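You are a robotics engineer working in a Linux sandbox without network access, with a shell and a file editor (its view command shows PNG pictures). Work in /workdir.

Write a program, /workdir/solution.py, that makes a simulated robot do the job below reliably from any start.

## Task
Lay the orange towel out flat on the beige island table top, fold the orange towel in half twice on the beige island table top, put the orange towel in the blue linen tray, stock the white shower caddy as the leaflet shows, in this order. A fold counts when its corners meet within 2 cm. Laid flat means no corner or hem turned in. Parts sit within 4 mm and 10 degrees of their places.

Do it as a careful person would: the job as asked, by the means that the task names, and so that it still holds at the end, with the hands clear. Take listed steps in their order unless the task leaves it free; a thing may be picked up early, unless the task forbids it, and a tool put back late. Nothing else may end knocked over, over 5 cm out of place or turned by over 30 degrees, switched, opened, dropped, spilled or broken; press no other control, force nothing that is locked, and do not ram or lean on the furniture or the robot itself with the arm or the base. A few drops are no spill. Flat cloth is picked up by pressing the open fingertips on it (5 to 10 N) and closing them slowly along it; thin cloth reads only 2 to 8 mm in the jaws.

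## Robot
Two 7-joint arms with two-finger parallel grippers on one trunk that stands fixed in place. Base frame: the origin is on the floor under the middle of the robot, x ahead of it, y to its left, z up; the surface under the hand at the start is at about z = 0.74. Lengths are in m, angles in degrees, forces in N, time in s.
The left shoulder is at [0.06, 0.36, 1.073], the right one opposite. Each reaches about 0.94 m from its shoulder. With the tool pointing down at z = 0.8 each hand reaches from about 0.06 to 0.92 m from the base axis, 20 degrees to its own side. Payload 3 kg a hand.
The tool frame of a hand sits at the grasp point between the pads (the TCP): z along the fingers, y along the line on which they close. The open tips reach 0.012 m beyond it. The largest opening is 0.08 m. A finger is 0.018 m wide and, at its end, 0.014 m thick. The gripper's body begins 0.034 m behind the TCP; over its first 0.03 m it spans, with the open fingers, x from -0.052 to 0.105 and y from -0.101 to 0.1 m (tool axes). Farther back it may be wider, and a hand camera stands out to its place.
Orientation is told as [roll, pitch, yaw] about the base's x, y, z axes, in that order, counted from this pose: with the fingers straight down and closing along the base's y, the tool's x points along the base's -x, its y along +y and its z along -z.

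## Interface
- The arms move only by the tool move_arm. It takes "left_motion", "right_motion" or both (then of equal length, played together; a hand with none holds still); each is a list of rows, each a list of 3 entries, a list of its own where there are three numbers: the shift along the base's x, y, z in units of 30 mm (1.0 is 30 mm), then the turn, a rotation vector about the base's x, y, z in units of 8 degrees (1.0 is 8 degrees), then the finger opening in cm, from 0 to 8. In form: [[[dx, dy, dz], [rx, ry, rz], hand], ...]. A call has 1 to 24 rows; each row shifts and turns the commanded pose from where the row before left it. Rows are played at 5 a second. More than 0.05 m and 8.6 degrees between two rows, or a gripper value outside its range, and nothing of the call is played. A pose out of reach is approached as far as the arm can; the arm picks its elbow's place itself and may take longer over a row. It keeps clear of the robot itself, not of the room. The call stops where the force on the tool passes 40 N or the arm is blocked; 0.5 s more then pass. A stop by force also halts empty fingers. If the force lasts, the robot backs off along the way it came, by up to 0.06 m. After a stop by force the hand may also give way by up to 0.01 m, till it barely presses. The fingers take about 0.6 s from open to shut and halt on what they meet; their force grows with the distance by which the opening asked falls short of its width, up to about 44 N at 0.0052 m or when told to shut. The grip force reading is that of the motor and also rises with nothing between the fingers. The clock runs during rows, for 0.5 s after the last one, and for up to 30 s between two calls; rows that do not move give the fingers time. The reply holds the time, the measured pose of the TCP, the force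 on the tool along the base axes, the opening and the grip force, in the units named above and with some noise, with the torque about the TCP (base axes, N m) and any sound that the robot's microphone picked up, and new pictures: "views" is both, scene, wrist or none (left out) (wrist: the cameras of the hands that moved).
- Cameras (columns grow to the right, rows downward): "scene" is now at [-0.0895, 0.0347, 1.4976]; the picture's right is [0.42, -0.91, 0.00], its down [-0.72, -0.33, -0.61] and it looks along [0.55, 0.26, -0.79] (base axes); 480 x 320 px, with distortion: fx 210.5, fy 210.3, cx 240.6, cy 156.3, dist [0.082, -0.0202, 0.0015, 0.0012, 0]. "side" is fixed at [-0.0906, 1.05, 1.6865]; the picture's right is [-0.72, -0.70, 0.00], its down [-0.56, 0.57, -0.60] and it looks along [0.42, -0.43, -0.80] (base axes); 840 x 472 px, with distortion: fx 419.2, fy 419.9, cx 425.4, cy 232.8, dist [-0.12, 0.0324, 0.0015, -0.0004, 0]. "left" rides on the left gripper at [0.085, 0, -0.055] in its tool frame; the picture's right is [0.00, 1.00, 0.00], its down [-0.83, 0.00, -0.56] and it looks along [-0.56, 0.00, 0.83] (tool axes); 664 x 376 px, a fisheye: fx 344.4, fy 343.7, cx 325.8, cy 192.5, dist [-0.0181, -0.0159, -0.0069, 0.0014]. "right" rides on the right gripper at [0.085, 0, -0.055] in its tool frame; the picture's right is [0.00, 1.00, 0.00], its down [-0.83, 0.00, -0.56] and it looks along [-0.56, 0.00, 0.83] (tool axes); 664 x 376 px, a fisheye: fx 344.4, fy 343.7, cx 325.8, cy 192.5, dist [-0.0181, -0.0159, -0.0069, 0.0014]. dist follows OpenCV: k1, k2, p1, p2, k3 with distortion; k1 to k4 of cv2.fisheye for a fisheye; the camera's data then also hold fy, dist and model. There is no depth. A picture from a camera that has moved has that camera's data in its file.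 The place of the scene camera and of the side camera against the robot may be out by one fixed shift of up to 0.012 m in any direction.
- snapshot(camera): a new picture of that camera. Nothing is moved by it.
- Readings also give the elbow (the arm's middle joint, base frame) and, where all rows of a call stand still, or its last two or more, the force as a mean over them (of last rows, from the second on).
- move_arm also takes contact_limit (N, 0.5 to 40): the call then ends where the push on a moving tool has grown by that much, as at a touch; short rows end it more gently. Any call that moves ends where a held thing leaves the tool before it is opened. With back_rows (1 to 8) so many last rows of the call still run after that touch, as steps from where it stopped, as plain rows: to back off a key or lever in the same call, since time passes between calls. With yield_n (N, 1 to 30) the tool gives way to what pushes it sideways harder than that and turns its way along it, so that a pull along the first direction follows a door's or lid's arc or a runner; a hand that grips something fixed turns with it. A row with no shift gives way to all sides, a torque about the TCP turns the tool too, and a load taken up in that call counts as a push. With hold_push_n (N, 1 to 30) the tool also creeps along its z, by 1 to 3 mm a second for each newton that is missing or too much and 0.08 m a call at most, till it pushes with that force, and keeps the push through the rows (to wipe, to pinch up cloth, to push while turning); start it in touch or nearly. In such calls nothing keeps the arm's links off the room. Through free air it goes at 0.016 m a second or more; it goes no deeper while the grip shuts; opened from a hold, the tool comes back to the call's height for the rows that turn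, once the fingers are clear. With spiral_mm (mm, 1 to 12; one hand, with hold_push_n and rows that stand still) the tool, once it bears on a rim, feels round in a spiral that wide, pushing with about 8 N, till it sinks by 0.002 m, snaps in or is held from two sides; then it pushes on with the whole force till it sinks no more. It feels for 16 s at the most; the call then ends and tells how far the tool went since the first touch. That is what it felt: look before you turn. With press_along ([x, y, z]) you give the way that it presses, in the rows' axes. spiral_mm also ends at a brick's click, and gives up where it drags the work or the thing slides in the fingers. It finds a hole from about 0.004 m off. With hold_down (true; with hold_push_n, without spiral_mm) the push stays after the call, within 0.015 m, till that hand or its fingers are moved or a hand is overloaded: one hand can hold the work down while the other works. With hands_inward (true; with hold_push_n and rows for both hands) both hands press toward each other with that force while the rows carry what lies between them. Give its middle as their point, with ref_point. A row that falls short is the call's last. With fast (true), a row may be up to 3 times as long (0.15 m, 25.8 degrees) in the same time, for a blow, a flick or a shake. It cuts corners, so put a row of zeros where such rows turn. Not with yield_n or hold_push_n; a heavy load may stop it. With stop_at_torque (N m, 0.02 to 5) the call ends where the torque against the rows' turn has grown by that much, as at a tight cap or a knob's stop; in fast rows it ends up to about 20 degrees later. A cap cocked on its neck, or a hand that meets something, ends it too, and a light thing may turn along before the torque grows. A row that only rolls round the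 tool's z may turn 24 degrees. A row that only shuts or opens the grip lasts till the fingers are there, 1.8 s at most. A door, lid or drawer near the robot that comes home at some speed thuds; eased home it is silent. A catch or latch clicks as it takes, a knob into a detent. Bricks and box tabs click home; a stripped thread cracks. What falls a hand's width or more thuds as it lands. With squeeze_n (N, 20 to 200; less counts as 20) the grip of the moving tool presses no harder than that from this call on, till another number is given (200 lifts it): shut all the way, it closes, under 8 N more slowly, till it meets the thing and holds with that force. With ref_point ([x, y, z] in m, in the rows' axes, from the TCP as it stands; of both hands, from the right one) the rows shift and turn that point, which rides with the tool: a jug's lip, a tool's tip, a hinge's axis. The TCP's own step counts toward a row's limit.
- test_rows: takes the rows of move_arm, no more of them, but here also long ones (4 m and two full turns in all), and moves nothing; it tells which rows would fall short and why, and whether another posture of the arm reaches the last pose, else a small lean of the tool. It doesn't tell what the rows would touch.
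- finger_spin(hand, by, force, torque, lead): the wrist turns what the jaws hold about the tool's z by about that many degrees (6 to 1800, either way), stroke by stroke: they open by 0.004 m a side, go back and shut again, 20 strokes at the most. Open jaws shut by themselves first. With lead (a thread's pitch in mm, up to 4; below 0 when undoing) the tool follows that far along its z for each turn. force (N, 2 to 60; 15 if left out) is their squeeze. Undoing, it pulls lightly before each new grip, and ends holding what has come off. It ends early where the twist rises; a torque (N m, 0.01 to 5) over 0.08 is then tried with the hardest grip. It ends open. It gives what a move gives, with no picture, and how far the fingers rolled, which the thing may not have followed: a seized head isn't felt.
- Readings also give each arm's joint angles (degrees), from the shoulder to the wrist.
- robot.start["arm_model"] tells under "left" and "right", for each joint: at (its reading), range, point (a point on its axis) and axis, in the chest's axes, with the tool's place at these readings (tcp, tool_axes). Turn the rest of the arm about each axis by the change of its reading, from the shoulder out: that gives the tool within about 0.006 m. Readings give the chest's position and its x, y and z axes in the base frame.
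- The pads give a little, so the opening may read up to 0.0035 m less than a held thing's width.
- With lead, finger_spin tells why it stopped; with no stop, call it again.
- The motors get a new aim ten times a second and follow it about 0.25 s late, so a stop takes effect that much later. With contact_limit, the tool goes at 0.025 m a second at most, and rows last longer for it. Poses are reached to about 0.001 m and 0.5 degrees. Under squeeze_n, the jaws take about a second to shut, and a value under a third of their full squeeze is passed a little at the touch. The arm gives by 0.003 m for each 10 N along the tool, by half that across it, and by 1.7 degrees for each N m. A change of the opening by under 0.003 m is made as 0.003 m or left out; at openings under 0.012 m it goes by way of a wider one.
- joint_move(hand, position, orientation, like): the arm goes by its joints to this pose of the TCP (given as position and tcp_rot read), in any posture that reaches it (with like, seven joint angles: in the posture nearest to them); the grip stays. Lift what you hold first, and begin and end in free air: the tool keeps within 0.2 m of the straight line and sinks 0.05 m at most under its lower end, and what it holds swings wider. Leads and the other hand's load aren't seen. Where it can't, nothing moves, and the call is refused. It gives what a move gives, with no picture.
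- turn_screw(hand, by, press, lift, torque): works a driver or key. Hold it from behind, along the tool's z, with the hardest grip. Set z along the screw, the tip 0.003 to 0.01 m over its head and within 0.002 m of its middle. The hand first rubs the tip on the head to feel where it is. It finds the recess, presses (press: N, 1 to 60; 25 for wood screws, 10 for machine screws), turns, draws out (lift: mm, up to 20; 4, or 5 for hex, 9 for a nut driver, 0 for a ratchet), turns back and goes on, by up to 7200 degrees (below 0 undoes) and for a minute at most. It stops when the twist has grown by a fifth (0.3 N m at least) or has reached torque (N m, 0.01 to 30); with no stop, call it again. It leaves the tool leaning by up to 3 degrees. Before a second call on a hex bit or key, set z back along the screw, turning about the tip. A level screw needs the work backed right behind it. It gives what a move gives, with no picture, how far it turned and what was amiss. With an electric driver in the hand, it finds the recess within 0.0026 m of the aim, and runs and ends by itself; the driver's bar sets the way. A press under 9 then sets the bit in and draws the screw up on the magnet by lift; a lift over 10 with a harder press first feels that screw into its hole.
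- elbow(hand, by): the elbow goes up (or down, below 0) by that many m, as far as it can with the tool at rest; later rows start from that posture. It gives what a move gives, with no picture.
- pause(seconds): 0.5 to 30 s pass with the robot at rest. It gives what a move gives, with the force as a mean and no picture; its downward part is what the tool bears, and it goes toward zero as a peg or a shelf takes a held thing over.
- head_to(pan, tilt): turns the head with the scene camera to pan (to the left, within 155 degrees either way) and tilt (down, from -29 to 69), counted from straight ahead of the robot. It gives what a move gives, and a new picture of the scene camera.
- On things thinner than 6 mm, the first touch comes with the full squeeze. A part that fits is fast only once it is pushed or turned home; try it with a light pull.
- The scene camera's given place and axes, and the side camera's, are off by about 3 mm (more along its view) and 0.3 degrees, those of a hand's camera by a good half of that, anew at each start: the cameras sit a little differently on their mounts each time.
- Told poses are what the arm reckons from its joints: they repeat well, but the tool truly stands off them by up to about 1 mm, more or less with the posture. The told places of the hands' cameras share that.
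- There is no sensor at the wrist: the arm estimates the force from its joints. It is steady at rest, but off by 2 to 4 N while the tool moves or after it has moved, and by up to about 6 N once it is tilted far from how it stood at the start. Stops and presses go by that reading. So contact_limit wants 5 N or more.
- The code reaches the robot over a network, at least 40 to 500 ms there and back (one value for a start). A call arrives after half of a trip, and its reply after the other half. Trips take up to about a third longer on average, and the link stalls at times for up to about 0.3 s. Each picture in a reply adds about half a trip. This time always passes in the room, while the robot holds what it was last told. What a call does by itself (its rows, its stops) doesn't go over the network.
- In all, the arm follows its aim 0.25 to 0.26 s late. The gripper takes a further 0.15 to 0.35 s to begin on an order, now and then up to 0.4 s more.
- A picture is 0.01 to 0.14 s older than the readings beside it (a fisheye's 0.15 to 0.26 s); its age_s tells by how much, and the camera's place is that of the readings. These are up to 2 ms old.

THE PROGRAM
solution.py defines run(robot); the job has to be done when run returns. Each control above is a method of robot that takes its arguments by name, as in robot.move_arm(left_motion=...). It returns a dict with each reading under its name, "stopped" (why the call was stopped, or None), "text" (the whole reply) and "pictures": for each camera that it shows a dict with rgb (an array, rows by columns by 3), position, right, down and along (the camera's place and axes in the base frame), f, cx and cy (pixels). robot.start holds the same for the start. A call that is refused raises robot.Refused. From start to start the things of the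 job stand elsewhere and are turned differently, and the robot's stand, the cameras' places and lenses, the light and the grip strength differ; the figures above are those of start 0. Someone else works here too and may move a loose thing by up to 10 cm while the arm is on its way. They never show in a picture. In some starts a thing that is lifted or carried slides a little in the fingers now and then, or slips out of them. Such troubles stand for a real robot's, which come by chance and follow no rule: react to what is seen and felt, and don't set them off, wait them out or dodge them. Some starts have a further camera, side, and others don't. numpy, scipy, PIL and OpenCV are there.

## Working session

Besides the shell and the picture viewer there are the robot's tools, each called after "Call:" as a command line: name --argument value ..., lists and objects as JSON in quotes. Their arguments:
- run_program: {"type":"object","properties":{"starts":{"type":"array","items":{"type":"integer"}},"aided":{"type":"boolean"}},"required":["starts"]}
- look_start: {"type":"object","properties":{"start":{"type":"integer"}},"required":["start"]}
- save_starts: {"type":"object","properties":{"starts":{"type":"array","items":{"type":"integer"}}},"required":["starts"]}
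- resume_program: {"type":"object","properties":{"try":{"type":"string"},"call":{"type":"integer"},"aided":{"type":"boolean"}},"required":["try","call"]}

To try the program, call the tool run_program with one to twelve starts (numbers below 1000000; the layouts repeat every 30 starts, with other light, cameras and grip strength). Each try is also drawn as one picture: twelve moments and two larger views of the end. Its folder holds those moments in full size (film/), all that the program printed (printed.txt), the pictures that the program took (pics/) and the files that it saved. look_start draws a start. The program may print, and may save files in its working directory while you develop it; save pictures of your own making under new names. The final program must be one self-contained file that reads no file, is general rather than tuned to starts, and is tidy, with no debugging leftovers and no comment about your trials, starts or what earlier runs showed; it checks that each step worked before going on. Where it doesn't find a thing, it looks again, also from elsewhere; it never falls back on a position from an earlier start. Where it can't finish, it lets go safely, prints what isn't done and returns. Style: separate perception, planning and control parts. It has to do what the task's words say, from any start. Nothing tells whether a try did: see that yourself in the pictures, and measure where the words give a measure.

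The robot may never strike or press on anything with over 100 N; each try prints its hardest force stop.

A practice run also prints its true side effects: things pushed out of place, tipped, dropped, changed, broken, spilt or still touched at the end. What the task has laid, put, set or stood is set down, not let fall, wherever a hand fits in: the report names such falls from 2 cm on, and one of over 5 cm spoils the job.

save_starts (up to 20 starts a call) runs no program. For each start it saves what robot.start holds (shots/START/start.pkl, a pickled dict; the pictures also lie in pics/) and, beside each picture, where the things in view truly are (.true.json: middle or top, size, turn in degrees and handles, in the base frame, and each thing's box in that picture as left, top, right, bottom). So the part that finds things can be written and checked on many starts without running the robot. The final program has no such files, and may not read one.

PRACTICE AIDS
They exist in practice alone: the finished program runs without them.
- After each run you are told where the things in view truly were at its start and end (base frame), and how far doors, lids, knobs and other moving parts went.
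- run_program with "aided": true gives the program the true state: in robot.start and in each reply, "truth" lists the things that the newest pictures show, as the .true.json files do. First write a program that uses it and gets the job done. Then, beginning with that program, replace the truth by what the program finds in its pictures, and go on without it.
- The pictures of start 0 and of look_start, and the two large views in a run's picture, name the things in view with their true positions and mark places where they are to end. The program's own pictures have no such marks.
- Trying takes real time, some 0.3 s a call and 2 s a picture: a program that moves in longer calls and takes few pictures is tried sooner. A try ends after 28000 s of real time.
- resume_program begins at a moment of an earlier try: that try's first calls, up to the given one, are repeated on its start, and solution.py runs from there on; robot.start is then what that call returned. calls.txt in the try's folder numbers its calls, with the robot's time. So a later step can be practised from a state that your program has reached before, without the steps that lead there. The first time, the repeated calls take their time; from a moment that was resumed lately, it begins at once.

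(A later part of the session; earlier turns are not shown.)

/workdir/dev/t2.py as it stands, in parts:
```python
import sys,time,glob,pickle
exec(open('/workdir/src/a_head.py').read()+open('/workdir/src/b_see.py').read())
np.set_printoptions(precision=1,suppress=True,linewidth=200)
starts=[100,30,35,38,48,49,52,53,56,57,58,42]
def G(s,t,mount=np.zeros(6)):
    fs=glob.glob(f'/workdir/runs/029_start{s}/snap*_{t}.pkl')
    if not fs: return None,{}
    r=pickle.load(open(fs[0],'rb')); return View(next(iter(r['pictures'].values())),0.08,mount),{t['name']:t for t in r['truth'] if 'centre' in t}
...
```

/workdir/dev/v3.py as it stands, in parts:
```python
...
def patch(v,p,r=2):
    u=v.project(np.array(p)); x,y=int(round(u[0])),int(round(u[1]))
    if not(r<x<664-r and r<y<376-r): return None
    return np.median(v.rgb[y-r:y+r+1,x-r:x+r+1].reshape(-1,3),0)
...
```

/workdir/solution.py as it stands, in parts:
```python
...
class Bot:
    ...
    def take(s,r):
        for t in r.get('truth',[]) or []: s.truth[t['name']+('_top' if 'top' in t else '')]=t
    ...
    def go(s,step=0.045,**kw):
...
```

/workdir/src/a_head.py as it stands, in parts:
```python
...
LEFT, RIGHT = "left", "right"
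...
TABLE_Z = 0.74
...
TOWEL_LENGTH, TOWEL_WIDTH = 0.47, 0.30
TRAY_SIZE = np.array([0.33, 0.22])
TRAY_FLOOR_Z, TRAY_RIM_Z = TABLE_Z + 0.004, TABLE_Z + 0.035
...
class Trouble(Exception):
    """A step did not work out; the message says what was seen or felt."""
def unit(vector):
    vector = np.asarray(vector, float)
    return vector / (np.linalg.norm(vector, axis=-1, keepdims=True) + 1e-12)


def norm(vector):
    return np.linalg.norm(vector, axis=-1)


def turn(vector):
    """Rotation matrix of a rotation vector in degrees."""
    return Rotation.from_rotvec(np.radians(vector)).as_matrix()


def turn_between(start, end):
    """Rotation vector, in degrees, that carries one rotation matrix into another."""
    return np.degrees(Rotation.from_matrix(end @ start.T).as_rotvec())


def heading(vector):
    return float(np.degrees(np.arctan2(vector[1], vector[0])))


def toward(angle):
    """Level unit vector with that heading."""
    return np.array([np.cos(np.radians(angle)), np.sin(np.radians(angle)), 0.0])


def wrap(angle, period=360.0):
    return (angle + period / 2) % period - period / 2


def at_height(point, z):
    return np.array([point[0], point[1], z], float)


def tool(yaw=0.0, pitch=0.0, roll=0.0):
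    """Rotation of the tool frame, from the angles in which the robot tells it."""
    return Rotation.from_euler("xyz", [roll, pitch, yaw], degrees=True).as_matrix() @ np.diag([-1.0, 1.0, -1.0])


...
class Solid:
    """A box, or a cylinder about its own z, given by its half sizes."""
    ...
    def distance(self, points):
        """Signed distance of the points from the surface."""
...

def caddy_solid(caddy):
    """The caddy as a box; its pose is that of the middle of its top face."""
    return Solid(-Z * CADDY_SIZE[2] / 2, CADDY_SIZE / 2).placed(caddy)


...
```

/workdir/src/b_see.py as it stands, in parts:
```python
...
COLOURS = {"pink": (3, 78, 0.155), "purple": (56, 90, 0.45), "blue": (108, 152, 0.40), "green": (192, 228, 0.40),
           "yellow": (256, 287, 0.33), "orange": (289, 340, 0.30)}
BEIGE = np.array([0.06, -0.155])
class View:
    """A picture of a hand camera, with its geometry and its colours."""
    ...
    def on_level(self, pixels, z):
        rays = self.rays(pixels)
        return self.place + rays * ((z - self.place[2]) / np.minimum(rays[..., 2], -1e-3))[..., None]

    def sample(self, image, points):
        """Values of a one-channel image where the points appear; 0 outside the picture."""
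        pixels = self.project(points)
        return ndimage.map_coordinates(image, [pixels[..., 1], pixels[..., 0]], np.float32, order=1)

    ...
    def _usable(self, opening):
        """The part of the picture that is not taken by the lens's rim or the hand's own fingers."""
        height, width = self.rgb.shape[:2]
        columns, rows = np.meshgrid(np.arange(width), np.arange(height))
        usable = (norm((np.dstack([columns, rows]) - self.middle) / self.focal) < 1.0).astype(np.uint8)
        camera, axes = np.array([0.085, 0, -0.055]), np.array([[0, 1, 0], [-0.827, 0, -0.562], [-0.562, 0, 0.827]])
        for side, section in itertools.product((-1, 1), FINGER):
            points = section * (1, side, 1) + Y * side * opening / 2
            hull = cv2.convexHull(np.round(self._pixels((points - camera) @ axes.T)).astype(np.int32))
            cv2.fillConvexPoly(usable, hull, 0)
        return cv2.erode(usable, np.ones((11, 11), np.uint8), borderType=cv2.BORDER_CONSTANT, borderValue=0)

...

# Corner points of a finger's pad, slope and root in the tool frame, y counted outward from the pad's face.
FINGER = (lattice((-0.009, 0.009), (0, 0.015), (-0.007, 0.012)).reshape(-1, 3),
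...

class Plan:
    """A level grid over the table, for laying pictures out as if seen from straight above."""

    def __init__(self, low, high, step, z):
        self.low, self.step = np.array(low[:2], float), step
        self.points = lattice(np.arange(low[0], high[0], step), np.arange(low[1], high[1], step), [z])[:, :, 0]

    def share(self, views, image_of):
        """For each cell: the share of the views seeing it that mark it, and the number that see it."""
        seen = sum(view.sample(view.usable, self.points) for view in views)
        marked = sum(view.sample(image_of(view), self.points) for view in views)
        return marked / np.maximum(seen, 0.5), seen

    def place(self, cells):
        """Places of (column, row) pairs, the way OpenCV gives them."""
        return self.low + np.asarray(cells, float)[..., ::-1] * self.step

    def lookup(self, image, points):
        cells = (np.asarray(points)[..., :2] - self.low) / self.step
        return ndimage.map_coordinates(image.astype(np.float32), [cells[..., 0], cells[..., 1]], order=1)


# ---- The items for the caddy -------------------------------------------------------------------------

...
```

```bash
cd /workdir/src; python - <<'E'
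s=open('b_see.py').read()
s=s.replace('''"yellow": (256, 287, 0.33), "orange": (289, 340, 0.30)}''','''"yellow": (256, 287, 0.33), "orange": (289, 340, 0.30)}''')
s=s.replace('''        camera, axes = np.array([0.085, 0, -0.055]), np.array([[0, 1, 0], [-0.827, 0, -0.562], [-0.562, 0, 0.827]])
''','').replace("(points - camera) @ axes.T","(points - CAMERA_PLACE) @ CAMERA_AXES.T")
a=s.index("# Corner points of a finger's pad"); b=s.index("class Plan:")
finger=s[a:b]; s=s[:a]+s[b:]
cloth='''# ---- The towel, the tray and the table's edge --------------------------------------------------------

class Outline:
    """The rim of the largest patch of a colour, laid on a level, as points 1 mm apart that run to the left."""

    def __init__(self, view, colour, z):
        mask = view.mask(colour)
        if mask.sum() > 500:
            mask &= view.strength > 0.45 * np.percentile(view.strength[mask > 0], 60)
        pixels = max(cv2.findContours(mask, cv2.RETR_EXTERNAL, cv2.CHAIN_APPROX_NONE)[0], key=cv2.contourArea, default=None)
        if pixels is None or cv2.contourArea(pixels) < 1200:
            raise Trouble(f"no large {colour} thing is in view")
        self.view, self.pixels = view, pixels[:, 0]
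        points = view.on_level(ndimage.gaussian_filter1d(self.pixels.astype(float), 1.2, axis=0, mode="wrap"), z)
        hidden = cv2.dilate(1 - view.usable, np.ones((7, 7), np.uint8))[self.pixels[:, 1], self.pixels[:, 0]]
        run = np.append(0, np.cumsum(norm(np.diff(points, axis=0))))
        marks = np.arange(0, run[-1], 0.001)
        self.points = np.column_stack([np.interp(marks, run, column) for column in points.T])
        self.hidden = np.interp(marks, run, hidden) > 0
        self.area = np.cross(self.points, np.roll(self.points, -1, 0))[:, 2].sum() / 2
        if self.area < 0:
            self.points, self.hidden, self.area = self.points[::-1], self.hidden[::-1], -self.area
        self.middle = (self.points.min(0) + self.points.max(0)) / 2

    def corners(self, arm=30):
        """The pointed places, judged by chords of so many mm, sharpest first: (tip, heading inward, angle)."""
        ahead, behind = (unit(np.roll(self.points, shift, 0) - self.points) for shift in (-arm, arm))
        angles = np.degrees(np.arctan2(np.cross(ahead, behind)[:, 2], (ahead * behind).sum(1))) % 360
        pointed = (angles == ndimage.minimum_filter1d(angles, 2 * arm, mode="wrap")) & (angles < 150)
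        pointed &= ~ndimage.maximum_filter1d(self.hidden, arm, mode="wrap")
        return [(self.points[index], heading(ahead[index] + behind[index]), angles[index])
                for index in sorted(np.nonzero(pointed)[0], key=angles.__getitem__)]

    def tip_away_from(self, place):
        """The rim's farthest point from a place, and the heading from it into the patch."""
        index = norm((self.points - place)[:, :2]).argmax()
        if self.hidden[index]:
            raise Trouble("the towel's end is out of view")
        sides = self.points.take([index - 35, index + 35], 0, mode="wrap")
        return self.points[index], heading(unit(sides - self.points[index]).sum(0))


class Rectangle:
    """The rectangle whose sides follow an outline; its x is the axis nearest to the base's x."""

    def __init__(self, outline):
        angle = wrap(cv2.minAreaRect(outline.points[:, :2].astype(np.float32))[2], 90)
        for _ in range(3):
            self.rotation = turn(angle * Z)
            local = (outline.points @ self.rotation)[:, :2]
            low, high = local.min(0), local.max(0)
            self.extent = high - low
            shares = (local - (low + high) / 2) / self.extent
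            sides, slopes = [], []
            for axis, sign in itertools.product((0, 1), (-1, 1)):
                side = local[(sign * shares[:, axis] > 0.2) & (np.abs(shares[:, 1 - axis]) < 0.38)]
                if len(side) < 20:
                    raise Trouble("the outline is no rectangle")
                sides.append(np.median(side[:, axis]))
                slopes.append(np.polyfit(side[:, 1 - axis], side[:, axis], 1)[0] * (1 if axis else -1))
            angle += np.degrees(np.average(slopes, weights=np.repeat(self.extent[::-1] ** 2, 2)))
        self.yaw, sides = heading(self.rotation[:, 0]), np.reshape(sides, (2, 2))
        self.size = sides[:, 1] - sides[:, 0]
        self.middle = self.rotation @ at_height(sides.mean(1), outline.middle[2])
        self.corners = self.middle + np.array([at_height(self.size / 2 * signs, 0) for signs in
                                               ((-1, -1), (1, -1), (1, 1), (-1, 1))]) @ self.rotation.T
        self.corner_gaps = norm(self.corners[:, None] - outline.points).min(1)
        self.bulge = np.abs(Solid(self.middle, (*self.size / 2, 1), self.rotation).distance(outline.points)).max()
        self.whole = not outline.hidden.any()


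def front_edge(view, tray):
    """The x at which the table begins, from the step from the dark floor to the beige top before the tray."""
    front = tray.corners[:, 0].min()
    plan = Plan((front - 0.16, tray.middle[1] - 0.05), (front - 0.008, tray.middle[1] + 0.3), 0.001, TABLE_Z)
    seen = view.sample(view.usable, plan.points) > 0.99
    rises = np.diff(view.sample(view.light, plan.points), axis=0) * (seen[1:] & seen[:-1])
    rises = ndimage.gaussian_filter1d(np.median(rises, 1), 1.5)
    if rises.max() < 0.02:
        raise Trouble("the table's front edge is not in view")
    return plan.points[rises.argmax(), 0, 0]


'''
s=s.replace("# ---- The items for the caddy",cloth+"# ---- The items for the caddy")
open('b_see.py','w').write(s)
h=open('a_head.py').read()
h=h.replace('''def caddy_solid(caddy):''','''CAMERA_PLACE = np.array([0.085, 0, -0.055])
CAMERA_AXES = np.array([[0, 1, 0], [-0.827, 0, -0.562], [-0.562, 0, 0.827]])
'''+finger+'''def caddy_solid(caddy):''').replace(")\n\n\nCAMERA_PLACE",")\n\nCAMERA_PLACE")
open('a_head.py','w').write(h)
E
cat > c_plan.py <<'E'
# ======================================================================================================
# Planning
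# ======================================================================================================

SHOULDERS = {LEFT: np.array([0.06, 0.36, 1.073]), RIGHT: np.array([0.06, -0.36, 1.073])}
INWARD = {LEFT: -1, RIGHT: 1}
OTHER = {LEFT: RIGHT, RIGHT: LEFT}
SHORTEST_SPAN, LONGEST_SPAN = 0.245, 0.70
MOST_TWIST = 152.0
SIGHT_ANGLE = 23.0


# ---- What the arms can reach -------------------------------------------------------------------------

def span(hand, pose):
    """The distance from the shoulder to the wrist that a pose asks for."""
    along = pose[1][:, 2]
    back = SHOULDERS[hand] - (pose[0] - 0.207 * along)
    return np.hypot(back @ along, norm(np.cross(back, along)) - 0.088)


def middle_yaw(hand, place):
    """The yaw at which the last joint stands in the middle of its range."""
    return heading(place - SHOULDERS[hand]) + 45 * INWARD[hand]


def lean_and_yaw(hand, pose):
    """A pose's rotation as a lean (a rotation vector) after a yaw that the wrist reaches without a full turn."""
    along = pose[1][:, 2]
    lean = unit(np.cross(-Z, along)) * np.degrees(np.arccos(np.clip(-along[2], -1, 1)))
    middle = middle_yaw(hand, pose[0])
    return lean, middle + wrap(heading(-(turn(-lean) @ pose[1])[:, 0]) - middle)


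def strain(hand, pose):
    """By how many m the pose stretches or cramps the arm too much; 0 if it is in easy reach."""
    length = span(hand, pose)
    return max(0.0, length - LONGEST_SPAN, SHORTEST_SPAN - length)


def twist(hand, pose):
    return abs(lean_and_yaw(hand, pose)[1] - middle_yaw(hand, pose[0]))


def eased(hand, place, yaw):
    """The pose at a place that leans least, away from the shoulder or toward it, and is in easy reach."""
    middle = middle_yaw(hand, place)
    upright = tool(middle + np.clip(wrap(yaw - middle), -MOST_TWIST, MOST_TWIST))
    axis = unit(np.cross(-Z, place - SHOULDERS[hand]))
    poses = ((place, turn(axis * lean) @ upright) for lean in sorted(range(-50, 61, 2), key=abs))
    return min(poses, key=lambda pose: strain(hand, pose))


def pressing(hand, place, yaw, freedom=45):
    """A pose in reach with both fingertips level, as near as can be to upright at that yaw."""
    def cost(option):
        pose = place, tool(yaw + option[0], option[1])
        return abs(option[0]) / 30 + abs(option[1]) / 15 + 300 * strain(hand, pose) + max(0, twist(hand, pose) - MOST_TWIST)

    change, pitch = min(itertools.product(range(-freedom, freedom + 1, 15), range(-25, 41, 5)), key=cost)
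    return place, tool(yaw + change, pitch)


def apart(middle, gap, splay=0.0):
    """Poses of both hands at the ends of a line along y, facing each other and turned by splay to the robot."""
    return {hand: eased(hand, middle - Y * INWARD[hand] * gap / 2, INWARD[hand] * (90 + splay)) for hand in INWARD}


def along_crease(middle, gap, pitch=0.0, yaw=0.0):
    """Poses of both hands on a crease, their fingers pitched toward the robot as far as both arms allow."""
    line = toward(yaw + 90)

    def poses(option):
        return {hand: (middle - line * side * gap / 2, turn(line * option[0]) @ tool(yaw + 90 * side, -lean))
                for (hand, side), lean in zip(INWARD.items(), option[1:])}

    def cost(option):
        return abs(option[0] - pitch) + 0.7 * sum(option[1:]) + 3000 * sum(strain(*each) for each in poses(option).items())

    return poses(min(itertools.product(np.arange(-20, 56, 5), (3, 9, 15), (3, 9, 15)), key=cost))


def viewpoint(hand, target, yaw, distance, slant=0.0):
    """A pose whose camera has the target in the clear part of its picture, seen as steeply as reach allows."""
    def pose(angle):
        rotation = tool(yaw, SIGHT_ANGLE - angle)
        return target - rotation @ (turn(-SIGHT_ANGLE * Y) @ Z * distance + CAMERA_PLACE), rotation

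    return min(map(pose, np.arange(slant, slant + 45, 3)), key=lambda either: strain(hand, either))


def rows_between(hand, start, end, count):
    """So many poses from after start up to end; the wrist goes the way round that it can."""
    (lean0, yaw0), (lean1, yaw1) = lean_and_yaw(hand, start), lean_and_yaw(hand, end)
    return [(start[0] + (end[0] - start[0]) * share, turn(lean0 + (lean1 - lean0) * share) @ tool(yaw0 + (yaw1 - yaw0) * share))
            for share in np.arange(1, count + 1) / count]


def rows_needed(hand, start, end, step, angle_step):
    """How many rows it takes to keep each within the step and the angle step."""
    poses = [start, *rows_between(hand, start, end, 6)]
    angle = 6 * max(norm(turn_between(a[1], b[1])) for a, b in zip(poses, poses[1:]))
    return max(1, int(np.ceil(max(norm(end[0] - start[0]) / step, angle / angle_step))))


def raised(pose, height):
    return pose[0] + Z * height, pose[1]


class Table:
    """Where the work goes on: the front edge, the tray, and the free lane for the towel to the tray's left."""

    def __init__(self, edge, tray):
        self.edge, self.tray = edge, tray
        self.lane = tray.corners[:, 1].max() + TOWEL_WIDTH / 2 + 0.028

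    def spot(self, ahead, aside, z):
        """The point so far beyond the front edge and to the left of the lane's middle."""
        return np.array([self.edge + ahead, self.lane + aside, z])

    def rest(self, hand):
        """A pose that keeps the hand out of the lane and out of the other camera's way."""
        return eased(hand, self.spot(0.14, -0.33 * INWARD[hand], 1.02), 45 * INWARD[hand])


E
cat > d_arms.py <<'E'
# ======================================================================================================
# Control
# ======================================================================================================

OPEN, SHUT = 0.08, 0.0
EASY_POSTURES = {LEFT: [0, 0, 0, 110, 0, 70, 0], RIGHT: [45, 10, 0, 110, 0, 60, 0]}


class Arms:
    """The robot's two arms, driven by poses."""

    def __init__(self, robot):
        self.robot, self.reading = robot, robot.start
        self.grips = {hand: OPEN if self.opening(hand) > 0.02 else SHUT for hand in INWARD}
        self.mounts = {hand: np.zeros(6) for hand in INWARD}

    def pose(self, hand):
        roll, pitch, yaw = self.reading[hand + "_tcp_rot"]
        return np.array(self.reading[hand + "_position"], float), tool(yaw, pitch, roll)

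    def place(self, hand):
        return self.pose(hand)[0]

    def opening(self, hand):
        return self.reading[hand + "_opening"]

    def holds(self, hand):
        return self.grips[hand] == SHUT and self.opening(hand) > 0.002

    def _call(self, control, **arguments):
        try:
            return getattr(self.robot, control)(**arguments)
        except self.robot.Refused as refusal:
            raise Trouble(f"{control} was refused: {refusal}") from refusal

    def _rows(self, hand, poses, grips):
        return [[((b[0] - a[0]) / 0.03).tolist(), (turn_between(a[1], b[1]) / 8).tolist(), float(grip) * 100]
                for a, b, grip in zip([self.pose(hand), *poses], poses, grips)]

    def _play(self, rows, **options):
        """Play the rows of one or both hands; returns why they were stopped, or None."""
        for first in range(0, len(next(iter(rows.values()))), 24):
            self.reading = self._call("move_arm", **options,
                                      **{hand + "_motion": own[first:first + 24] for hand, own in rows.items()})
            if self.reading["stopped"]:
                break
        return self.reading["stopped"]

    def move(self, *goals, step=0.045, grip=None, within=0.025, **options):
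        """Go through the goals, each a dict of hands and poses.  Returns whether a contact limit ended it."""
        hands = list(goals[0])
        paths = {hand: [self.pose(hand)] for hand in hands}
        for goal in goals:
            count = max(rows_needed(hand, paths[hand][-1], goal[hand], step, 8.2) for hand in hands)
            for hand in hands:
                paths[hand] += rows_between(hand, paths[hand][-1], goal[hand], count)
        if grip is not None:
            self.grips.update(dict.fromkeys(hands, grip))
        holding = [hand for hand in hands if self.holds(hand) and grip is None]
        stop = self._play({hand: self._rows(hand, path[1:], itertools.repeat(self.grips[hand]))
                           for hand, path in paths.items()}, **options)
        for hand in holding:
            if not self.holds(hand):
                raise Trouble(f"the {hand} hand lost what it held")
        if stop and "contact_limit" in options and "as was asked" in stop:
            return True
        if stop:
            raise Trouble(stop)
        for hand in hands:
            if norm(self.place(hand) - goals[-1][hand][0]) > within:
                raise Trouble(f"the {hand} hand fell short of its goal")
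        return False

    def follow(self, hand, *poses, **options):
        return self.move(*({hand: pose} for pose in poses), **options)

    def fingers(self, hands, grips, **options):
        """Stand still for one row for each of the openings."""
        self.grips.update(dict.fromkeys(hands, grips[-1]))
        return self._play({hand: self._rows(hand, [self.pose(hand)] * len(grips), grips) for hand in hands}, **options)

    def wait(self, hand, rows):
        self.fingers([hand], [self.grips[hand]] * rows)

    def travel(self, goal, height=0.92, **options):
        """Go to the goal by way of a height at which the hands clear everything on the table."""
        def lifted(poses):
            return {hand: raised(pose, max(0.0, height - pose[0][2])) for hand, pose in poses.items()}

        start = {hand: self.pose(hand) for hand in goal}
        stops = [lifted(poses) for poses in (start, goal) if any(pose[0][2] < height - 0.005 for pose in poses.values())]
        self.move(*stops, goal, **options)

    def unwind(self, hand, pose):
        """Go to a pose in free air, bringing the elbow and the wrist back to an easy posture."""
        self.travel({hand: raised(self.pose(hand), max(0.0, 0.95 - self.place(hand)[2]))}, within=0.1)
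        angles = Rotation.from_matrix(pose[1] @ tool()).as_euler("xyz", degrees=True)
        try:
            self.reading = self._call("joint_move", hand=hand, position=pose[0].tolist(), orientation=angles.tolist(),
                                      like=EASY_POSTURES[hand])
        except Trouble:
            self.follow(hand, pose, within=0.1)

    def reaches(self, hand, poses):
        """Whether the arm would get through these poses from where it stands."""
        path = [self.pose(hand)]
        for pose in poses:
            path += rows_between(hand, path[-1], pose, rows_needed(hand, path[-1], pose, 1.0, 75.0))
        rows = self._rows(hand, path[1:25], itertools.repeat(self.grips[hand]))
        return "fall short" not in self._call("test_rows", **{hand + "_motion": rows})["text"]

    def look(self, hand):
        picture = self._call("snapshot", camera=hand)["pictures"][hand]
        return View(picture, self.opening(hand), self.mounts[hand])

    def look_from(self, hand, pose, **options):
        self.travel({hand: pose}, within=0.1, **options)
        self.wait(hand, 1)
        return self.look(hand)


def survey_table(arms):
    """Find the tray and the table's front edge."""
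    for ahead, aside in ((0.52, -0.1), (0.5, 0.2), (0.55, -0.45), (0.7, -0.2)):
        target = np.array([ahead, aside, TRAY_RIM_Z])
        try:
            for _ in range(3):
                outline = Outline(arms.look_from(RIGHT, viewpoint(RIGHT, target, 90, 0.42), grip=OPEN), "blue", TRAY_RIM_Z)
                if norm(outline.middle - target) < 0.05 and not outline.hidden.any():
                    tray = Rectangle(outline)
                    if np.abs(tray.size - TRAY_SIZE).max() < 0.02:
                        return Table(front_edge(outline.view, tray), tray)
                target = outline.middle
        except Trouble as trouble:
            print(f"Looking again for the tray: {trouble}")
    raise Trouble("the linen tray was not found")


E
cat > e_towel.py <<'E'
class TowelWork:
    """Laying the towel flat, folding it and putting it in the tray."""

    LAYER = 0.004
    FINGERTIP = 0.0135

    def __init__(self, arms, table):
        self.arms, self.table, self.spot = arms, table, table.spot

    # ---- Small skills --------------------------------------------------------------------------------

    def look(self, near, distance=0.48, z=TABLE_Z + 0.004):
        """The towel's outline from above, by the hand that gets the steeper view."""
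        arms = self.arms
        for _ in range(3):
            poses = {hand: viewpoint(hand, at_height(near, z), 90 * side, distance) for hand, side in INWARD.items()}
            hand = min(poses, key=lambda either: -INWARD[either] * poses[either][1][1, 2] * -1 + 0.1 * (either == RIGHT))
            arms.travel({hand: poses[hand], OTHER[hand]: self.table.rest(OTHER[hand])}, grip=OPEN, within=0.1)
            outline = Outline(arms.look(hand), "orange", z)
            if not outline.hidden.any():
                break
            near = outline.middle
        return outline

    def pinch(self, poses, layers=1, opening=0.055):
        """Press the open fingertips on the cloth and close them along it, till they hold all its layers."""
        arms, hands = self.arms, list(poses)
        poses = {hand: (at_height(place, TABLE_Z + self.FINGERTIP + layers * 0.0046), rotation)
                 for hand, (place, rotation) in poses.items()}
        arms.travel({hand: raised(pose, 0.06) for hand, pose in poses.items()}, height=0.88, grip=opening, within=0.012)
        for attempt in range(3):
            arms.move({hand: raised(pose, 0.012) for hand, pose in poses.items()}, poses, grip=opening, within=0.015)
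            arms.fingers(hands, [opening] * (2 + layers) + [SHUT] * 2, hold_push_n=(8, 10, 15, 20)[layers - 1] + 3 * attempt)
            if all(arms.opening(hand) > (layers - 0.3) * self.LAYER for hand in hands):
                return
            arms.fingers(hands, [SHUT, opening, opening], hold_push_n=6)
            arms.move({hand: raised(arms.pose(hand), 0.02) for hand in hands})
            opening = min(OPEN, opening + 0.008)
        raise Trouble("the fingers did not get hold of the cloth")

    def pinch_corner(self, hand, tip, inward):
        self.pinch({hand: pressing(hand, tip + toward(inward) * 0.028, inward)})

    def release(self, hands, openings=(0.04,)):
        self.arms.fingers(hands, openings)
        self.arms.move({hand: raised(self.arms.pose(hand), 0.08) for hand in hands}, within=0.05)

    def stretch(self, goal):
        """Move the hands apart till the cloth between them is taut; returns their distance."""
        self.arms.move(goal, contact_limit=5, within=0.05)
        return norm(self.arms.place(LEFT) - self.arms.place(RIGHT))

    def slide(self, start, end, yaw, turn_by=0.0, layers=1):
        """Press the open fingertips on the cloth and take it along over the table."""
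        arms = self.arms
        start, end = (at_height(place, TABLE_Z + self.FINGERTIP + layers * 0.0046) for place in (start, end))
        hand = min(INWARD, key=lambda either: strain(either, (end, tool())) + 0.01 * (either == RIGHT))
        yaw = min(yaw, yaw - 180, yaw + 180, key=lambda either: abs(either + turn_by / 2 - middle_yaw(hand, end)))
        first = (start, tool(yaw) if turn_by else pressing(hand, end, yaw, 0)[1])
        arms.travel({hand: raised(first, 0.06), OTHER[hand]: self.table.rest(OTHER[hand])}, height=0.88, grip=OPEN)
        arms.follow(hand, raised(first, 0.012), first)
        push = 2 + 2 * layers
        arms.fingers([hand], [OPEN] * 3, hold_push_n=push)
        arms.follow(hand, (at_height(end, arms.place(hand)[2]), turn(turn_by * Z) @ first[1]), step=0.01, hold_push_n=push)
        arms.follow(hand, raised(arms.pose(hand), 0.08), within=0.05)

    def gather(self):
        """Lay whatever cloth the hands hold down in the lane, and let go."""
        arms = self.arms
        hands = [hand for hand in INWARD if arms.holds(hand)]
        for hand in set(INWARD) - set(hands):
            arms.fingers([hand], [OPEN])
            arms.unwind(hand, self.table.rest(hand))
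        if hands:
            def goal(ahead, z):
                middle = self.spot(ahead, 0, z)
                return apart(middle, 0.2) if len(hands) == 2 else {hands[0]: eased(hands[0], middle, 90 * INWARD[hands[0]])}

            arms.move({hand: raised(arms.pose(hand), max(0.0, 1.0 - arms.place(hand)[2])) for hand in hands},
                      goal(0.25, 1.25), goal(0.3, 1.15), goal(0.12, 0.80), within=0.1)
            self.release(hands)

    # ---- Laying it flat ------------------------------------------------------------------------------

    def take_diagonal(self, outline):
        """Hang the towel by a corner, trail its lowest corner on the table and take that too."""
        arms, spot = self.arms, self.spot
        corners = [(tip, inward) for tip, inward, _ in outline.corners()
                   if tip[1] > self.table.lane - 0.13 and tip[0] > self.table.edge
                   and not strain(LEFT, pressing(LEFT, at_height(tip, TABLE_Z + 0.015), inward))]
        if not corners:
            raise Trouble("no corner of the towel is in reach")
        arms.travel({RIGHT: self.table.rest(RIGHT)})
        self.pinch_corner(LEFT, *corners[0])
        top, watch = spot(0.15, -0.10, 1.33), spot(0.15, -0.10, 0.90)
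        arms.follow(LEFT, raised(arms.pose(LEFT), 0.06))
        arms.move({LEFT: eased(LEFT, spot(0.2, -0.03, 1.0), lean_and_yaw(LEFT, arms.pose(LEFT))[1]), RIGHT: arms.pose(RIGHT)},
                  {LEFT: eased(LEFT, top, -90), RIGHT: viewpoint(RIGHT, watch, 90, 0.42, 65)}, within=0.05)
        arms.wait(LEFT, 4)
        length = hanging_length(arms.look(RIGHT), arms.place(LEFT))
        held = spot(0.14, 0.5 * length - 0.10, TABLE_Z + 0.66 * length)
        arms.follow(LEFT, eased(LEFT, at_height(top, TABLE_Z + length + 0.03), -90), eased(LEFT, held, -90), step=0.03)
        view = arms.look_from(RIGHT, viewpoint(RIGHT, spot(0.14, -0.04, TABLE_Z), 90, 0.30, 20))
        self.pinch_corner(RIGHT, *Outline(view, "orange", TABLE_Z + 0.005).tip_away_from(held + Y * 0.3))
        return length

    def take_short_hem(self, length):
        """Lay the stretched diagonal down so that the free corners spread out, and take the nearer one."""
        arms, spot = self.arms, self.spot
        line = turn(20 * X) @ Y

        def diagonal(ahead, z, size, aside=-0.265):
            end = spot(ahead, aside, z)
            return {RIGHT: eased(RIGHT, end, 90), LEFT: eased(LEFT, end + line * size, -90)}

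        arms.move({RIGHT: eased(RIGHT, at_height(arms.place(RIGHT), 0.88) - Y * 0.06, 90), LEFT: raised(arms.pose(LEFT), 0.04)},
                  diagonal(0.32, 1.03, length - 0.09, -0.24))
        size = self.stretch(diagonal(0.32, 1.02, length + 0.06, -0.315)) - 0.02
        arms.move(*(diagonal(ahead, z, size) for ahead, z in ((0.35, 0.97), (0.34, 0.92), (0.23, 0.81), (0.10, 0.80))), step=0.03)
        held = arms.place(RIGHT)
        arms.follow(LEFT, eased(LEFT, at_height(held + Y * (size - 0.05) - X * 0.04, 0.90), -90),
                    eased(LEFT, at_height(held + Y * (size - 0.08) - X * 0.06, 0.84), -90))
        self.release([LEFT], [0.06])
        view = arms.look_from(LEFT, viewpoint(LEFT, spot(0.2, -0.05, TABLE_Z), -90, 0.34, 20), grip=OPEN)
        flaps = [(abs(norm((tip - held)[:2]) - 0.255), tip, inward)
                 for tip, inward, angle in Outline(view, "orange", TABLE_Z + 0.004).corners()
                 if angle < 120 and tip[0] > held[0] + 0.05 and tip[1] > self.table.lane - 0.135]
        miss, tip, inward = min(flaps, key=lambda flap: flap[0], default=(1, None, None))
        if miss > 0.06:
            raise Trouble("the corner next to the held one does not show")
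        self.pinch_corner(LEFT, tip, inward)

    def draw_over_edge(self):
        """Hang the towel by its short hem before the table and draw it up over the front edge."""
        arms, spot = self.arms, self.spot
        arms.move(apart(spot(0.2, -0.14, 0.92), 0.2, 25), apart(spot(0.2, -0.09, 1.1), 0.18), apart(spot(0.17, -0.03, 1.29), 0.18),
                  within=0.05)
        arms.wait(LEFT, 3)
        gap = self.stretch(apart(spot(0.17, 0, 1.29), 0.32)) - 0.006
        if gap > 0.29:
            raise Trouble("the hands do not hold the two ends of a short hem")
        arms.move(apart(spot(-0.04, 0, 1.27), gap), step=0.03)
        arms.wait(LEFT, 3)
        farthest = max(ahead for ahead in np.arange(0.2, 0.44, 0.01)
                       if all(pose[1][2, 2] < -0.93 for pose in apart(spot(ahead, 0, 0.765), gap, SPLAY).values()))
        arc = [spot(radius * np.cos(np.radians(angle)), 0, TABLE_Z + radius * np.sin(np.radians(angle)))
               for angle, radius in ((95, 0.34), (70, 0.31), (45, 0.30), (22, 0.31))]
        arms.move(*(apart(middle, gap, SPLAY * index / 3) for index, middle in enumerate(arc)),
                  apart(spot(farthest - 0.03, 0, 0.785), gap, SPLAY), apart(spot(farthest, 0, 0.764), gap, SPLAY), step=0.03)
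        self.release(list(INWARD))

    def pull_in(self, outline):
        """Slide a towel that hangs over the front edge fully onto the table."""
        far = np.percentile(outline.points[:, 0], 92)
        shift = self.table.edge + TOWEL_LENGTH + 0.012 - far
        reach = max(x for x in np.arange(0.4, 1.0, 0.01) for hand in INWARD
                    if not strain(hand, (np.array([x, self.table.lane, 0.755]), tool(0, -20))))
        start = np.array([min(far - 0.04, reach - shift), outline.middle[1], 0])
        self.slide(start, start + X * shift + Y * (self.table.lane - start[1]), 0)

    # ---- Folding it ----------------------------------------------------------------------------------

    def fold(self, sheet, layers, aside):
        """Pinch up the middle line, let both halves hang before the table and draw them up over its edge."""
        arms, spot = self.arms, self.spot
        half, gap = sheet.size[0] / 2, max(0.178, sheet.size[1] - 0.056)
        self.pinch(along_crease(at_height(sheet.middle, 0.76), gap, yaw=sheet.yaw), layers, 0.05 if layers == 1 else 0.06)
        top, low, pitch = TABLE_Z + half + 0.04, 0.828, 50

        def crease(ahead, z, angle):
            return along_crease(spot(ahead, aside, z), gap, angle)

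        arms.move(along_crease(at_height(sheet.middle, 0.85), gap, yaw=sheet.yaw), crease(sheet.middle[0] - self.table.edge, top, 0),
                  crease(0.07, top, 30), crease(-0.03, top, pitch), step=0.03)
        arms.move(crease(-0.03, low + 0.01, pitch), step=0.04)
        arms.move(*(crease(ahead, low, pitch) for ahead in np.linspace(0.015, half + 0.02, 4)), step=0.02)
        arms.move(crease(half + 0.06, 0.785, 20), crease(half + 0.085, 0.768 + 0.004 * layers, 10), step=0.03)
        self.release(list(INWARD), [0.03])
        return spot(half / 2 + 0.085, aside, 0)

    def turn_quarter(self, sheet):
        """Turn the once folded towel so that its hems point to the tray."""
        self.slide(sheet.middle, self.spot(0.2, 0.02, 0), sheet.yaw - 90, 94 - sheet.yaw, layers=2)
        return self.spot(0.2, 0.02, 0)

    # ---- Putting it away -----------------------------------------------------------------------------

    def put_in_tray(self, stack):
        """Take all four layers at the hems and draw the stack over the tray's front wall."""
        arms, tray = self.arms, self.table.tray
        inward = stack.rotation[:, 1]
        grip = stack.middle - inward * (stack.size[1] / 2 - 0.033)
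        arms.travel({LEFT: self.table.rest(LEFT)})
        self.pinch({RIGHT: pressing(RIGHT, grip, stack.yaw, 0)}, layers=4, opening=OPEN)
        start, yaw = arms.pose(RIGHT), tray.yaw + 90

        def over_tray(ahead, z):
            return eased(RIGHT, at_height(tray.middle + tray.rotation[:, 0] * ahead, z), yaw)

        arms.follow(RIGHT, (at_height(grip + inward * 0.03, 0.86), start[1]),
                    eased(RIGHT, at_height(grip + inward * 0.08, 1.02), stack.yaw), over_tray(-0.12, 1.02),
                    over_tray(-0.225, 1.02), step=0.03)
        arms.follow(RIGHT, *(over_tray(*each) for each in ((-0.225, 0.86), (-0.19, 0.83), (-0.07, 0.825), (0.115, 0.815))), step=0.025)
        arms.follow(RIGHT, *(over_tray(*each) for each in ((0.11, 0.80), (0.08, 0.778), (0.075, 0.767))), step=0.015)
        self.release([RIGHT], [0.02, 0.04, 0.06, OPEN])


E
python - <<'E'
s=open('/workdir/src/b_see.py').read()
s=s.replace('''def front_edge(view, tray):''','''def hanging_length(view, held):
    """How far the towel hangs down from the point where it is held, seen from its right."""
    rays = view.rays(Outline(view, "orange", TABLE_Z - 1).pixels.astype(float))
    heights = view.place[2] + rays[:, 2] * (held[1] - view.place[1]) / np.maximum(rays[:, 1], 0.05)
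    return float(np.clip(held[2] - heights.min(), 0.3, np.hypot(TOWEL_LENGTH, TOWEL_WIDTH) - 0.025))


def front_edge(view, tray):''')
open('/workdir/src/b_see.py','w').write(s)
s=open('/workdir/src/e_towel.py').read()
s=s.replace("-INWARD[either] * poses[either][1][1, 2] * -1 + 0.1 * (either == RIGHT)","INWARD[either] * poses[either][1][1, 2] + 0.1 * (either == RIGHT)")
open('/workdir/src/e_towel.py','w').write(s)
E
cat > z_dev.py <<'E'

# ---------------- dev ----------------
import os, pickle, time, traceback, functools
np.set_printoptions(precision=3, suppress=True, linewidth=200)
_log = open('log.txt', 'w'); _T0 = time.time()
START = int(os.getcwd().split('start')[-1]) if 'start' in os.getcwd() else 0
def print(*a): _log.write(' '.join(str(x) for x in a) + '\n'); _log.flush()
class Spy:
    def __init__(s, r): s.r = r; s.start = r.start; s.Refused = r.Refused; s.n = 0; s.truth = {}; s.last = r.start; s.tag = ''
    def __getattr__(s, name):
        def call(**kw):
            out = getattr(s.r, name)(**kw); s.n += 1
            if 'time' in out and 'left_position' in out: s.last = out
            if name in ('move_arm', 'joint_move'):
                hs = [h for h in ('left', 'right') if h + '_motion' in kw or kw.get('hand') == h]
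                print(f'  {s.n} t={out["time"]:.0f}', name[0], {k: v for k, v in kw.items() if 'motion' not in k and name == 'move_arm'} or '',
                      *[f'{h[0]}: {out[h+"_position"]} {out[h+"_tcp_rot"]} F{out[h+"_ft_force"]} o={out[h+"_opening"]} j={[round(j) for j in out[h+"_joint angles"]]}' for h in hs], out['stopped'] or '')
            if name == 'test_rows': print(f'  {s.n} test', out['text'][:200])
            if out.get('pictures'):
                cam = next(iter(out['pictures'])); tr = {t['name']: t for t in out.get('truth') or [] if 'centre' in t}; s.truth.update(tr)
                pickle.dump(dict(pictures=dict(out['pictures']), truth=out.get('truth'), opening=s.last.get(cam + '_opening'), reading={k: v for k, v in s.last.items() if k.startswith(('left', 'right'))}, mount=np.array(ARMS[0].mounts[cam]) if ARMS and cam in ('left', 'right') else None), open(f'snap_{s.n:03d}_{cam}_{s.tag}.pkl', 'wb'))
                t = tr.get('orange towel')
                print(f'  {s.n} snap {cam} {s.tag}', *( [t['own_corners'], t['lies_open'], t['top_z']] if t and s.tag[:2] != 'c_' else []))
            return out
        return call
ARMS = []; SPY = []
def brief(v):
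    if isinstance(v, Rectangle): return f'Rect(mid={v.middle[:2]} yaw={v.yaw:.1f} size={v.size*1000} ext={v.extent*1000} gaps={v.corner_gaps*1000} bulge={v.bulge*1000:.1f} whole={v.whole})'
    if isinstance(v, Outline): return f'Outline(mid={v.middle[:2]} area={v.area/0.141:.3f} hidden={v.hidden.sum()})'
    if isinstance(v, Item): return v.colour
    if isinstance(v, Table): return f'Table(edge={v.edge:.4f} lane={v.lane:.4f} {brief(v.tray)})'
    if isinstance(v, tuple) and len(v) == 2 and getattr(v[1], 'shape', 0) == (3, 3):
        return f'P({np.round(v[0],4).tolist()} z={np.round(v[1][:,2],2).tolist()} x={heading(v[1][:,0]):.1f})'
    if isinstance(v, dict): return '{' + ', '.join(f'{brief(k)}: {brief(x)}' for k, x in v.items()) + '}'
    if isinstance(v, (list, tuple)): return '[' + ', '.join(brief(x) for x in v[:8]) + ']'
    if isinstance(v, float): return f'{v:.4f}'
    return str(v) if isinstance(v, (np.ndarray, str, int, type(None))) else type(v).__name__
def trace(cls, prefix=''):
    for name, f in list(vars(cls).items()):
        if callable(f) and not name.startswith('_') and not isinstance(f, staticmethod):
            def w(self, *a, _f=f, _n=name, **k):
                old = SPY[0].tag; SPY[0].tag = prefix + _n
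                print(f'> {_n}', *map(brief, a), *[f'{x}={brief(y)}' for x, y in k.items()], f'real={time.time()-_T0:.0f}')
                try: r = _f(self, *a, **k)
                except Trouble as e: print(f'! {_n}: {e}'); raise
                finally: SPY[0].tag = old
                if r is not None: print(f'< {_n}', brief(r))
                return r
            setattr(cls, name, w)
_init = Arms.__init__
def _i(self, robot): _init(self, robot); ARMS.append(self)
Arms.__init__ = _i
trace(TowelWork)
if 'CaddyWork' in globals(): trace(CaddyWork, 'c_')
def rect(o):
    try: r = Rectangle(o); print('RECT', brief(r)); return r
    except Trouble as e: print('RECT none')
_real_run = globals().get('run')
def run(robot):
    spy = Spy(robot); SPY.append(spy)
    try: (globals().get('trial') or _real_run)(spy)
    except Exception: print(traceback.format_exc())
    print('END', spy.last['time'], f'real={time.time()-_T0:.0f}')
E
cat > ../dev/x1.py <<'E'
SPLAY = (0, 40)[START % 2]
def trial(robot):
    arms = Arms(robot); table = survey_table(arms); print(brief(table), 'SPLAY', SPLAY)
    w = TowelWork(arms, table)
    o = w.look(table.spot(0.24, 0.03, 0))
    print(o.corners())
    w.take_short_hem(w.take_diagonal(o)); w.draw_over_edge()
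    o = w.look(table.spot(0.2, 0, 0)); rect(o)
    w.pull_in(o)
    o = w.look(table.spot(0.245, 0, 0)); rect(o)
E
cat > ../mk.sh <<'E'
#!/bin/bash
# mk.sh [trial file]  -> solution.py with dev tail ; mk.sh final -> clean
cd /workdir
cat src/[a-y]_*.py > solution.py
if [ "$1" != final ]; then cat src/z_dev.py >> solution.py; [ -n "$1" ] && cat dev/$1.py >> solution.py; fi
python -m py_compile solution.py && wc -l solution.py
E
chmod +x ../mk.sh; ../mk.sh x1
cd /workdir/dev; cat > t6.py <<'E'
from t2 import *
exec(open('/workdir/src/c_plan.py').read())
np.set_printoptions(precision=3)
for s in starts[:6]:
    v=G(s,'tray')[0]; o=Outline(v,'blue',TRAY_RIM_Z); r=Rectangle(o); print(s,r.middle,r.size,r.extent,r.yaw,r.corner_gaps,r.bulge,r.whole,front_edge(v,r))
    o=Outline(G(s,'over')[0],'orange',0.744); print([(t[:2].round(3).tolist(),round(i),round(a)) for t,i,a in o.corners()][:4])
for h,yaw in ((LEFT,-90),(RIGHT,90)):
  for o in ((0,0),(0,.05),(.05,0),(.15,-.35)):
    p=viewpoint(h,np.array([.53+o[0],.3+o[1],.744]),yaw,0.48); print(h,o,p[0],p[1][:,2],span(h,p))
t=time.time(); print(along_crease(np.array([.455,.335,.83]),.178,50)); print(time.time()-t)
t=time.time(); eased(LEFT,np.array([.455,.335,.83]),0); print(time.time()-t)
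t=time.time(); pressing(LEFT,np.array([.455,.335,.83]),0); print(time.time()-t)
E
python t6.py
```

```text
1238 solution.py
100 [ 0.586 -0.035  0.775] [0.327 0.217] [0.328 0.219] -0.02480682123622543 [0.008 0.007 0.008 0.007] 0.00519922608769155 True 0.3775849138045734
[([0.481, 0.343], -13, 83), ([0.746, 0.198], 142, 95), ([0.533, 0.381], -90, 113), ([0.549, 0.254], 14, 128)]
30 [0.487 0.014 0.775] [0.326 0.217] [0.327 0.218] 0.03252731543099878 [0.008 0.008 0.008 0.008] 0.0054398216709223846 True 0.2785897142988397
[([0.382, 0.392], -13, 86), ([0.645, 0.247], 141, 95), ([0.434, 0.429], -91, 116), ([0.449, 0.305], 13, 126)]
35 [0.537 0.015 0.775] [0.326 0.217] [0.328 0.219] -0.10493082222148897 [0.008 0.007 0.007 0.008] 0.00555730002593037 True 0.3292525274131445
[([0.43, 0.392], -10, 87), ([0.69, 0.249], 140, 97), ([0.478, 0.43], -86, 116), ([0.496, 0.306], 13, 129)]
38 [ 0.538 -0.037  0.775] [0.329 0.219] [0.33 0.22] -0.026525991888231373 [0.008 0.008 0.007 0.008] 0.005500278099655684 True 0.3281570111665104
[([0.432, 0.34], -11, 87), ([0.691, 0.196], 140, 97), ([0.481, 0.378], -88, 116), ([0.499, 0.252], 14, 130)]
48 [ 0.538 -0.033  0.775] [0.329 0.218] [0.33  0.219] 0.17638645952728457 [0.009 0.008 0.008 0.008] 0.0060082385903255375 True 0.3286632405058125
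[([0.43, 0.347], -12, 88), ([0.69, 0.202], 140, 97), ([0.481, 0.383], -90, 115), ([0.497, 0.258], 14, 129)]
49 [0.488 0.013 0.775] [0.324 0.215] [0.325 0.217] -0.0906839129811021 [0.008 0.007 0.008 0.008] 0.005333247157946391 True 0.28144890818721624
[([0.38, 0.396], -13, 86), ([0.462, 0.355], -62, 96), ([0.642, 0.251], 140, 97), ([0.431, 0.433], -89, 116)]
left (0, 0) [0.53  0.243 1.14 ] [-0.     0.391 -0.921] 0.5001685084339768
left (0, 0.05) [0.53  0.293 1.14 ] [-0.     0.391 -0.921] 0.4836318232285038
left (0.05, 0) [0.58  0.243 1.14 ] [-0.     0.391 -0.921] 0.5394302249634149
left (0.15, -0.35) [0.68  0.018 1.138] [-0.     0.087 -0.996] 0.6864278366288625
right (0, 0) [0.53  0.191 1.129] [ 0.     0.017 -1.   ] 0.6852499545303213
right (0, 0.05) [0.53  0.221 1.123] [ 0.     0.07  -0.998] 0.6951282978251788
right (0.05, 0) [0.58  0.171 1.123] [ 0.     0.07  -0.998] 0.6923152683906812
right (0.15, -0.35) [ 0.68  -0.056  1.144] [-0.    -0.242 -0.97 ] 0.6870135652339495
{'left': (array([0.455, 0.424, 0.83 ]), array([[-0.04 ,  0.643, -0.765],
       [ 0.999,  0.   , -0.052],
       [-0.034, -0.766, -0.642]])), 'right': (array([0.455, 0.246, 0.83 ]), array([[-0.198, -0.643, -0.74 ],
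       [-0.966,  0.   ,  0.259],
       [-0.166,  0.766, -0.621]]))}
0.026715755462646484
0.003201007843017578
0.015023469924926758
```

```bash
cd /workdir/src; python - <<'E'
s=open('b_see.py').read()
old=s[s.index("class Outline:"):s.index("        run = np.append")]
new='''def largest_patch(view, colour):
    """The pixels round the largest patch of a colour."""
    mask = view.mask(colour)
    if mask.sum() > 500:
        mask &= view.strength > 0.45 * np.percentile(view.strength[mask > 0], 60)
    pixels = max(cv2.findContours(mask, cv2.RETR_EXTERNAL, cv2.CHAIN_APPROX_NONE)[0], key=cv2.contourArea, default=None)
    if pixels is None or cv2.contourArea(pixels) < 1200:
        raise Trouble(f"no large {colour} thing is in view")
    return pixels[:, 0]


class Outline:
    """The rim of the largest patch of a colour, laid on a level, as points 1 mm apart that run to the left."""

    def __init__(self, view, colour, z):
        self.view, pixels = view, largest_patch(view, colour)
        points = view.on_level(ndimage.gaussian_filter1d(pixels.astype(float), 1.2, axis=0, mode="wrap"), z).clip(-2, 2)
        hidden = cv2.dilate(1 - view.usable, np.ones((7, 7), np.uint8))[pixels[:, 1], pixels[:, 0]]
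'''
s=s.replace(old,new).replace('Outline(view, "orange", TABLE_Z - 1).pixels.astype(float)','largest_patch(view, "orange").astype(float)')
open('b_see.py','w').write(s)
E
sed -i 's/START % 2/START \/\/ 30 % 2/' ../dev/x1.py; ../mk.sh x1
```

```text
1243 solution.py
```

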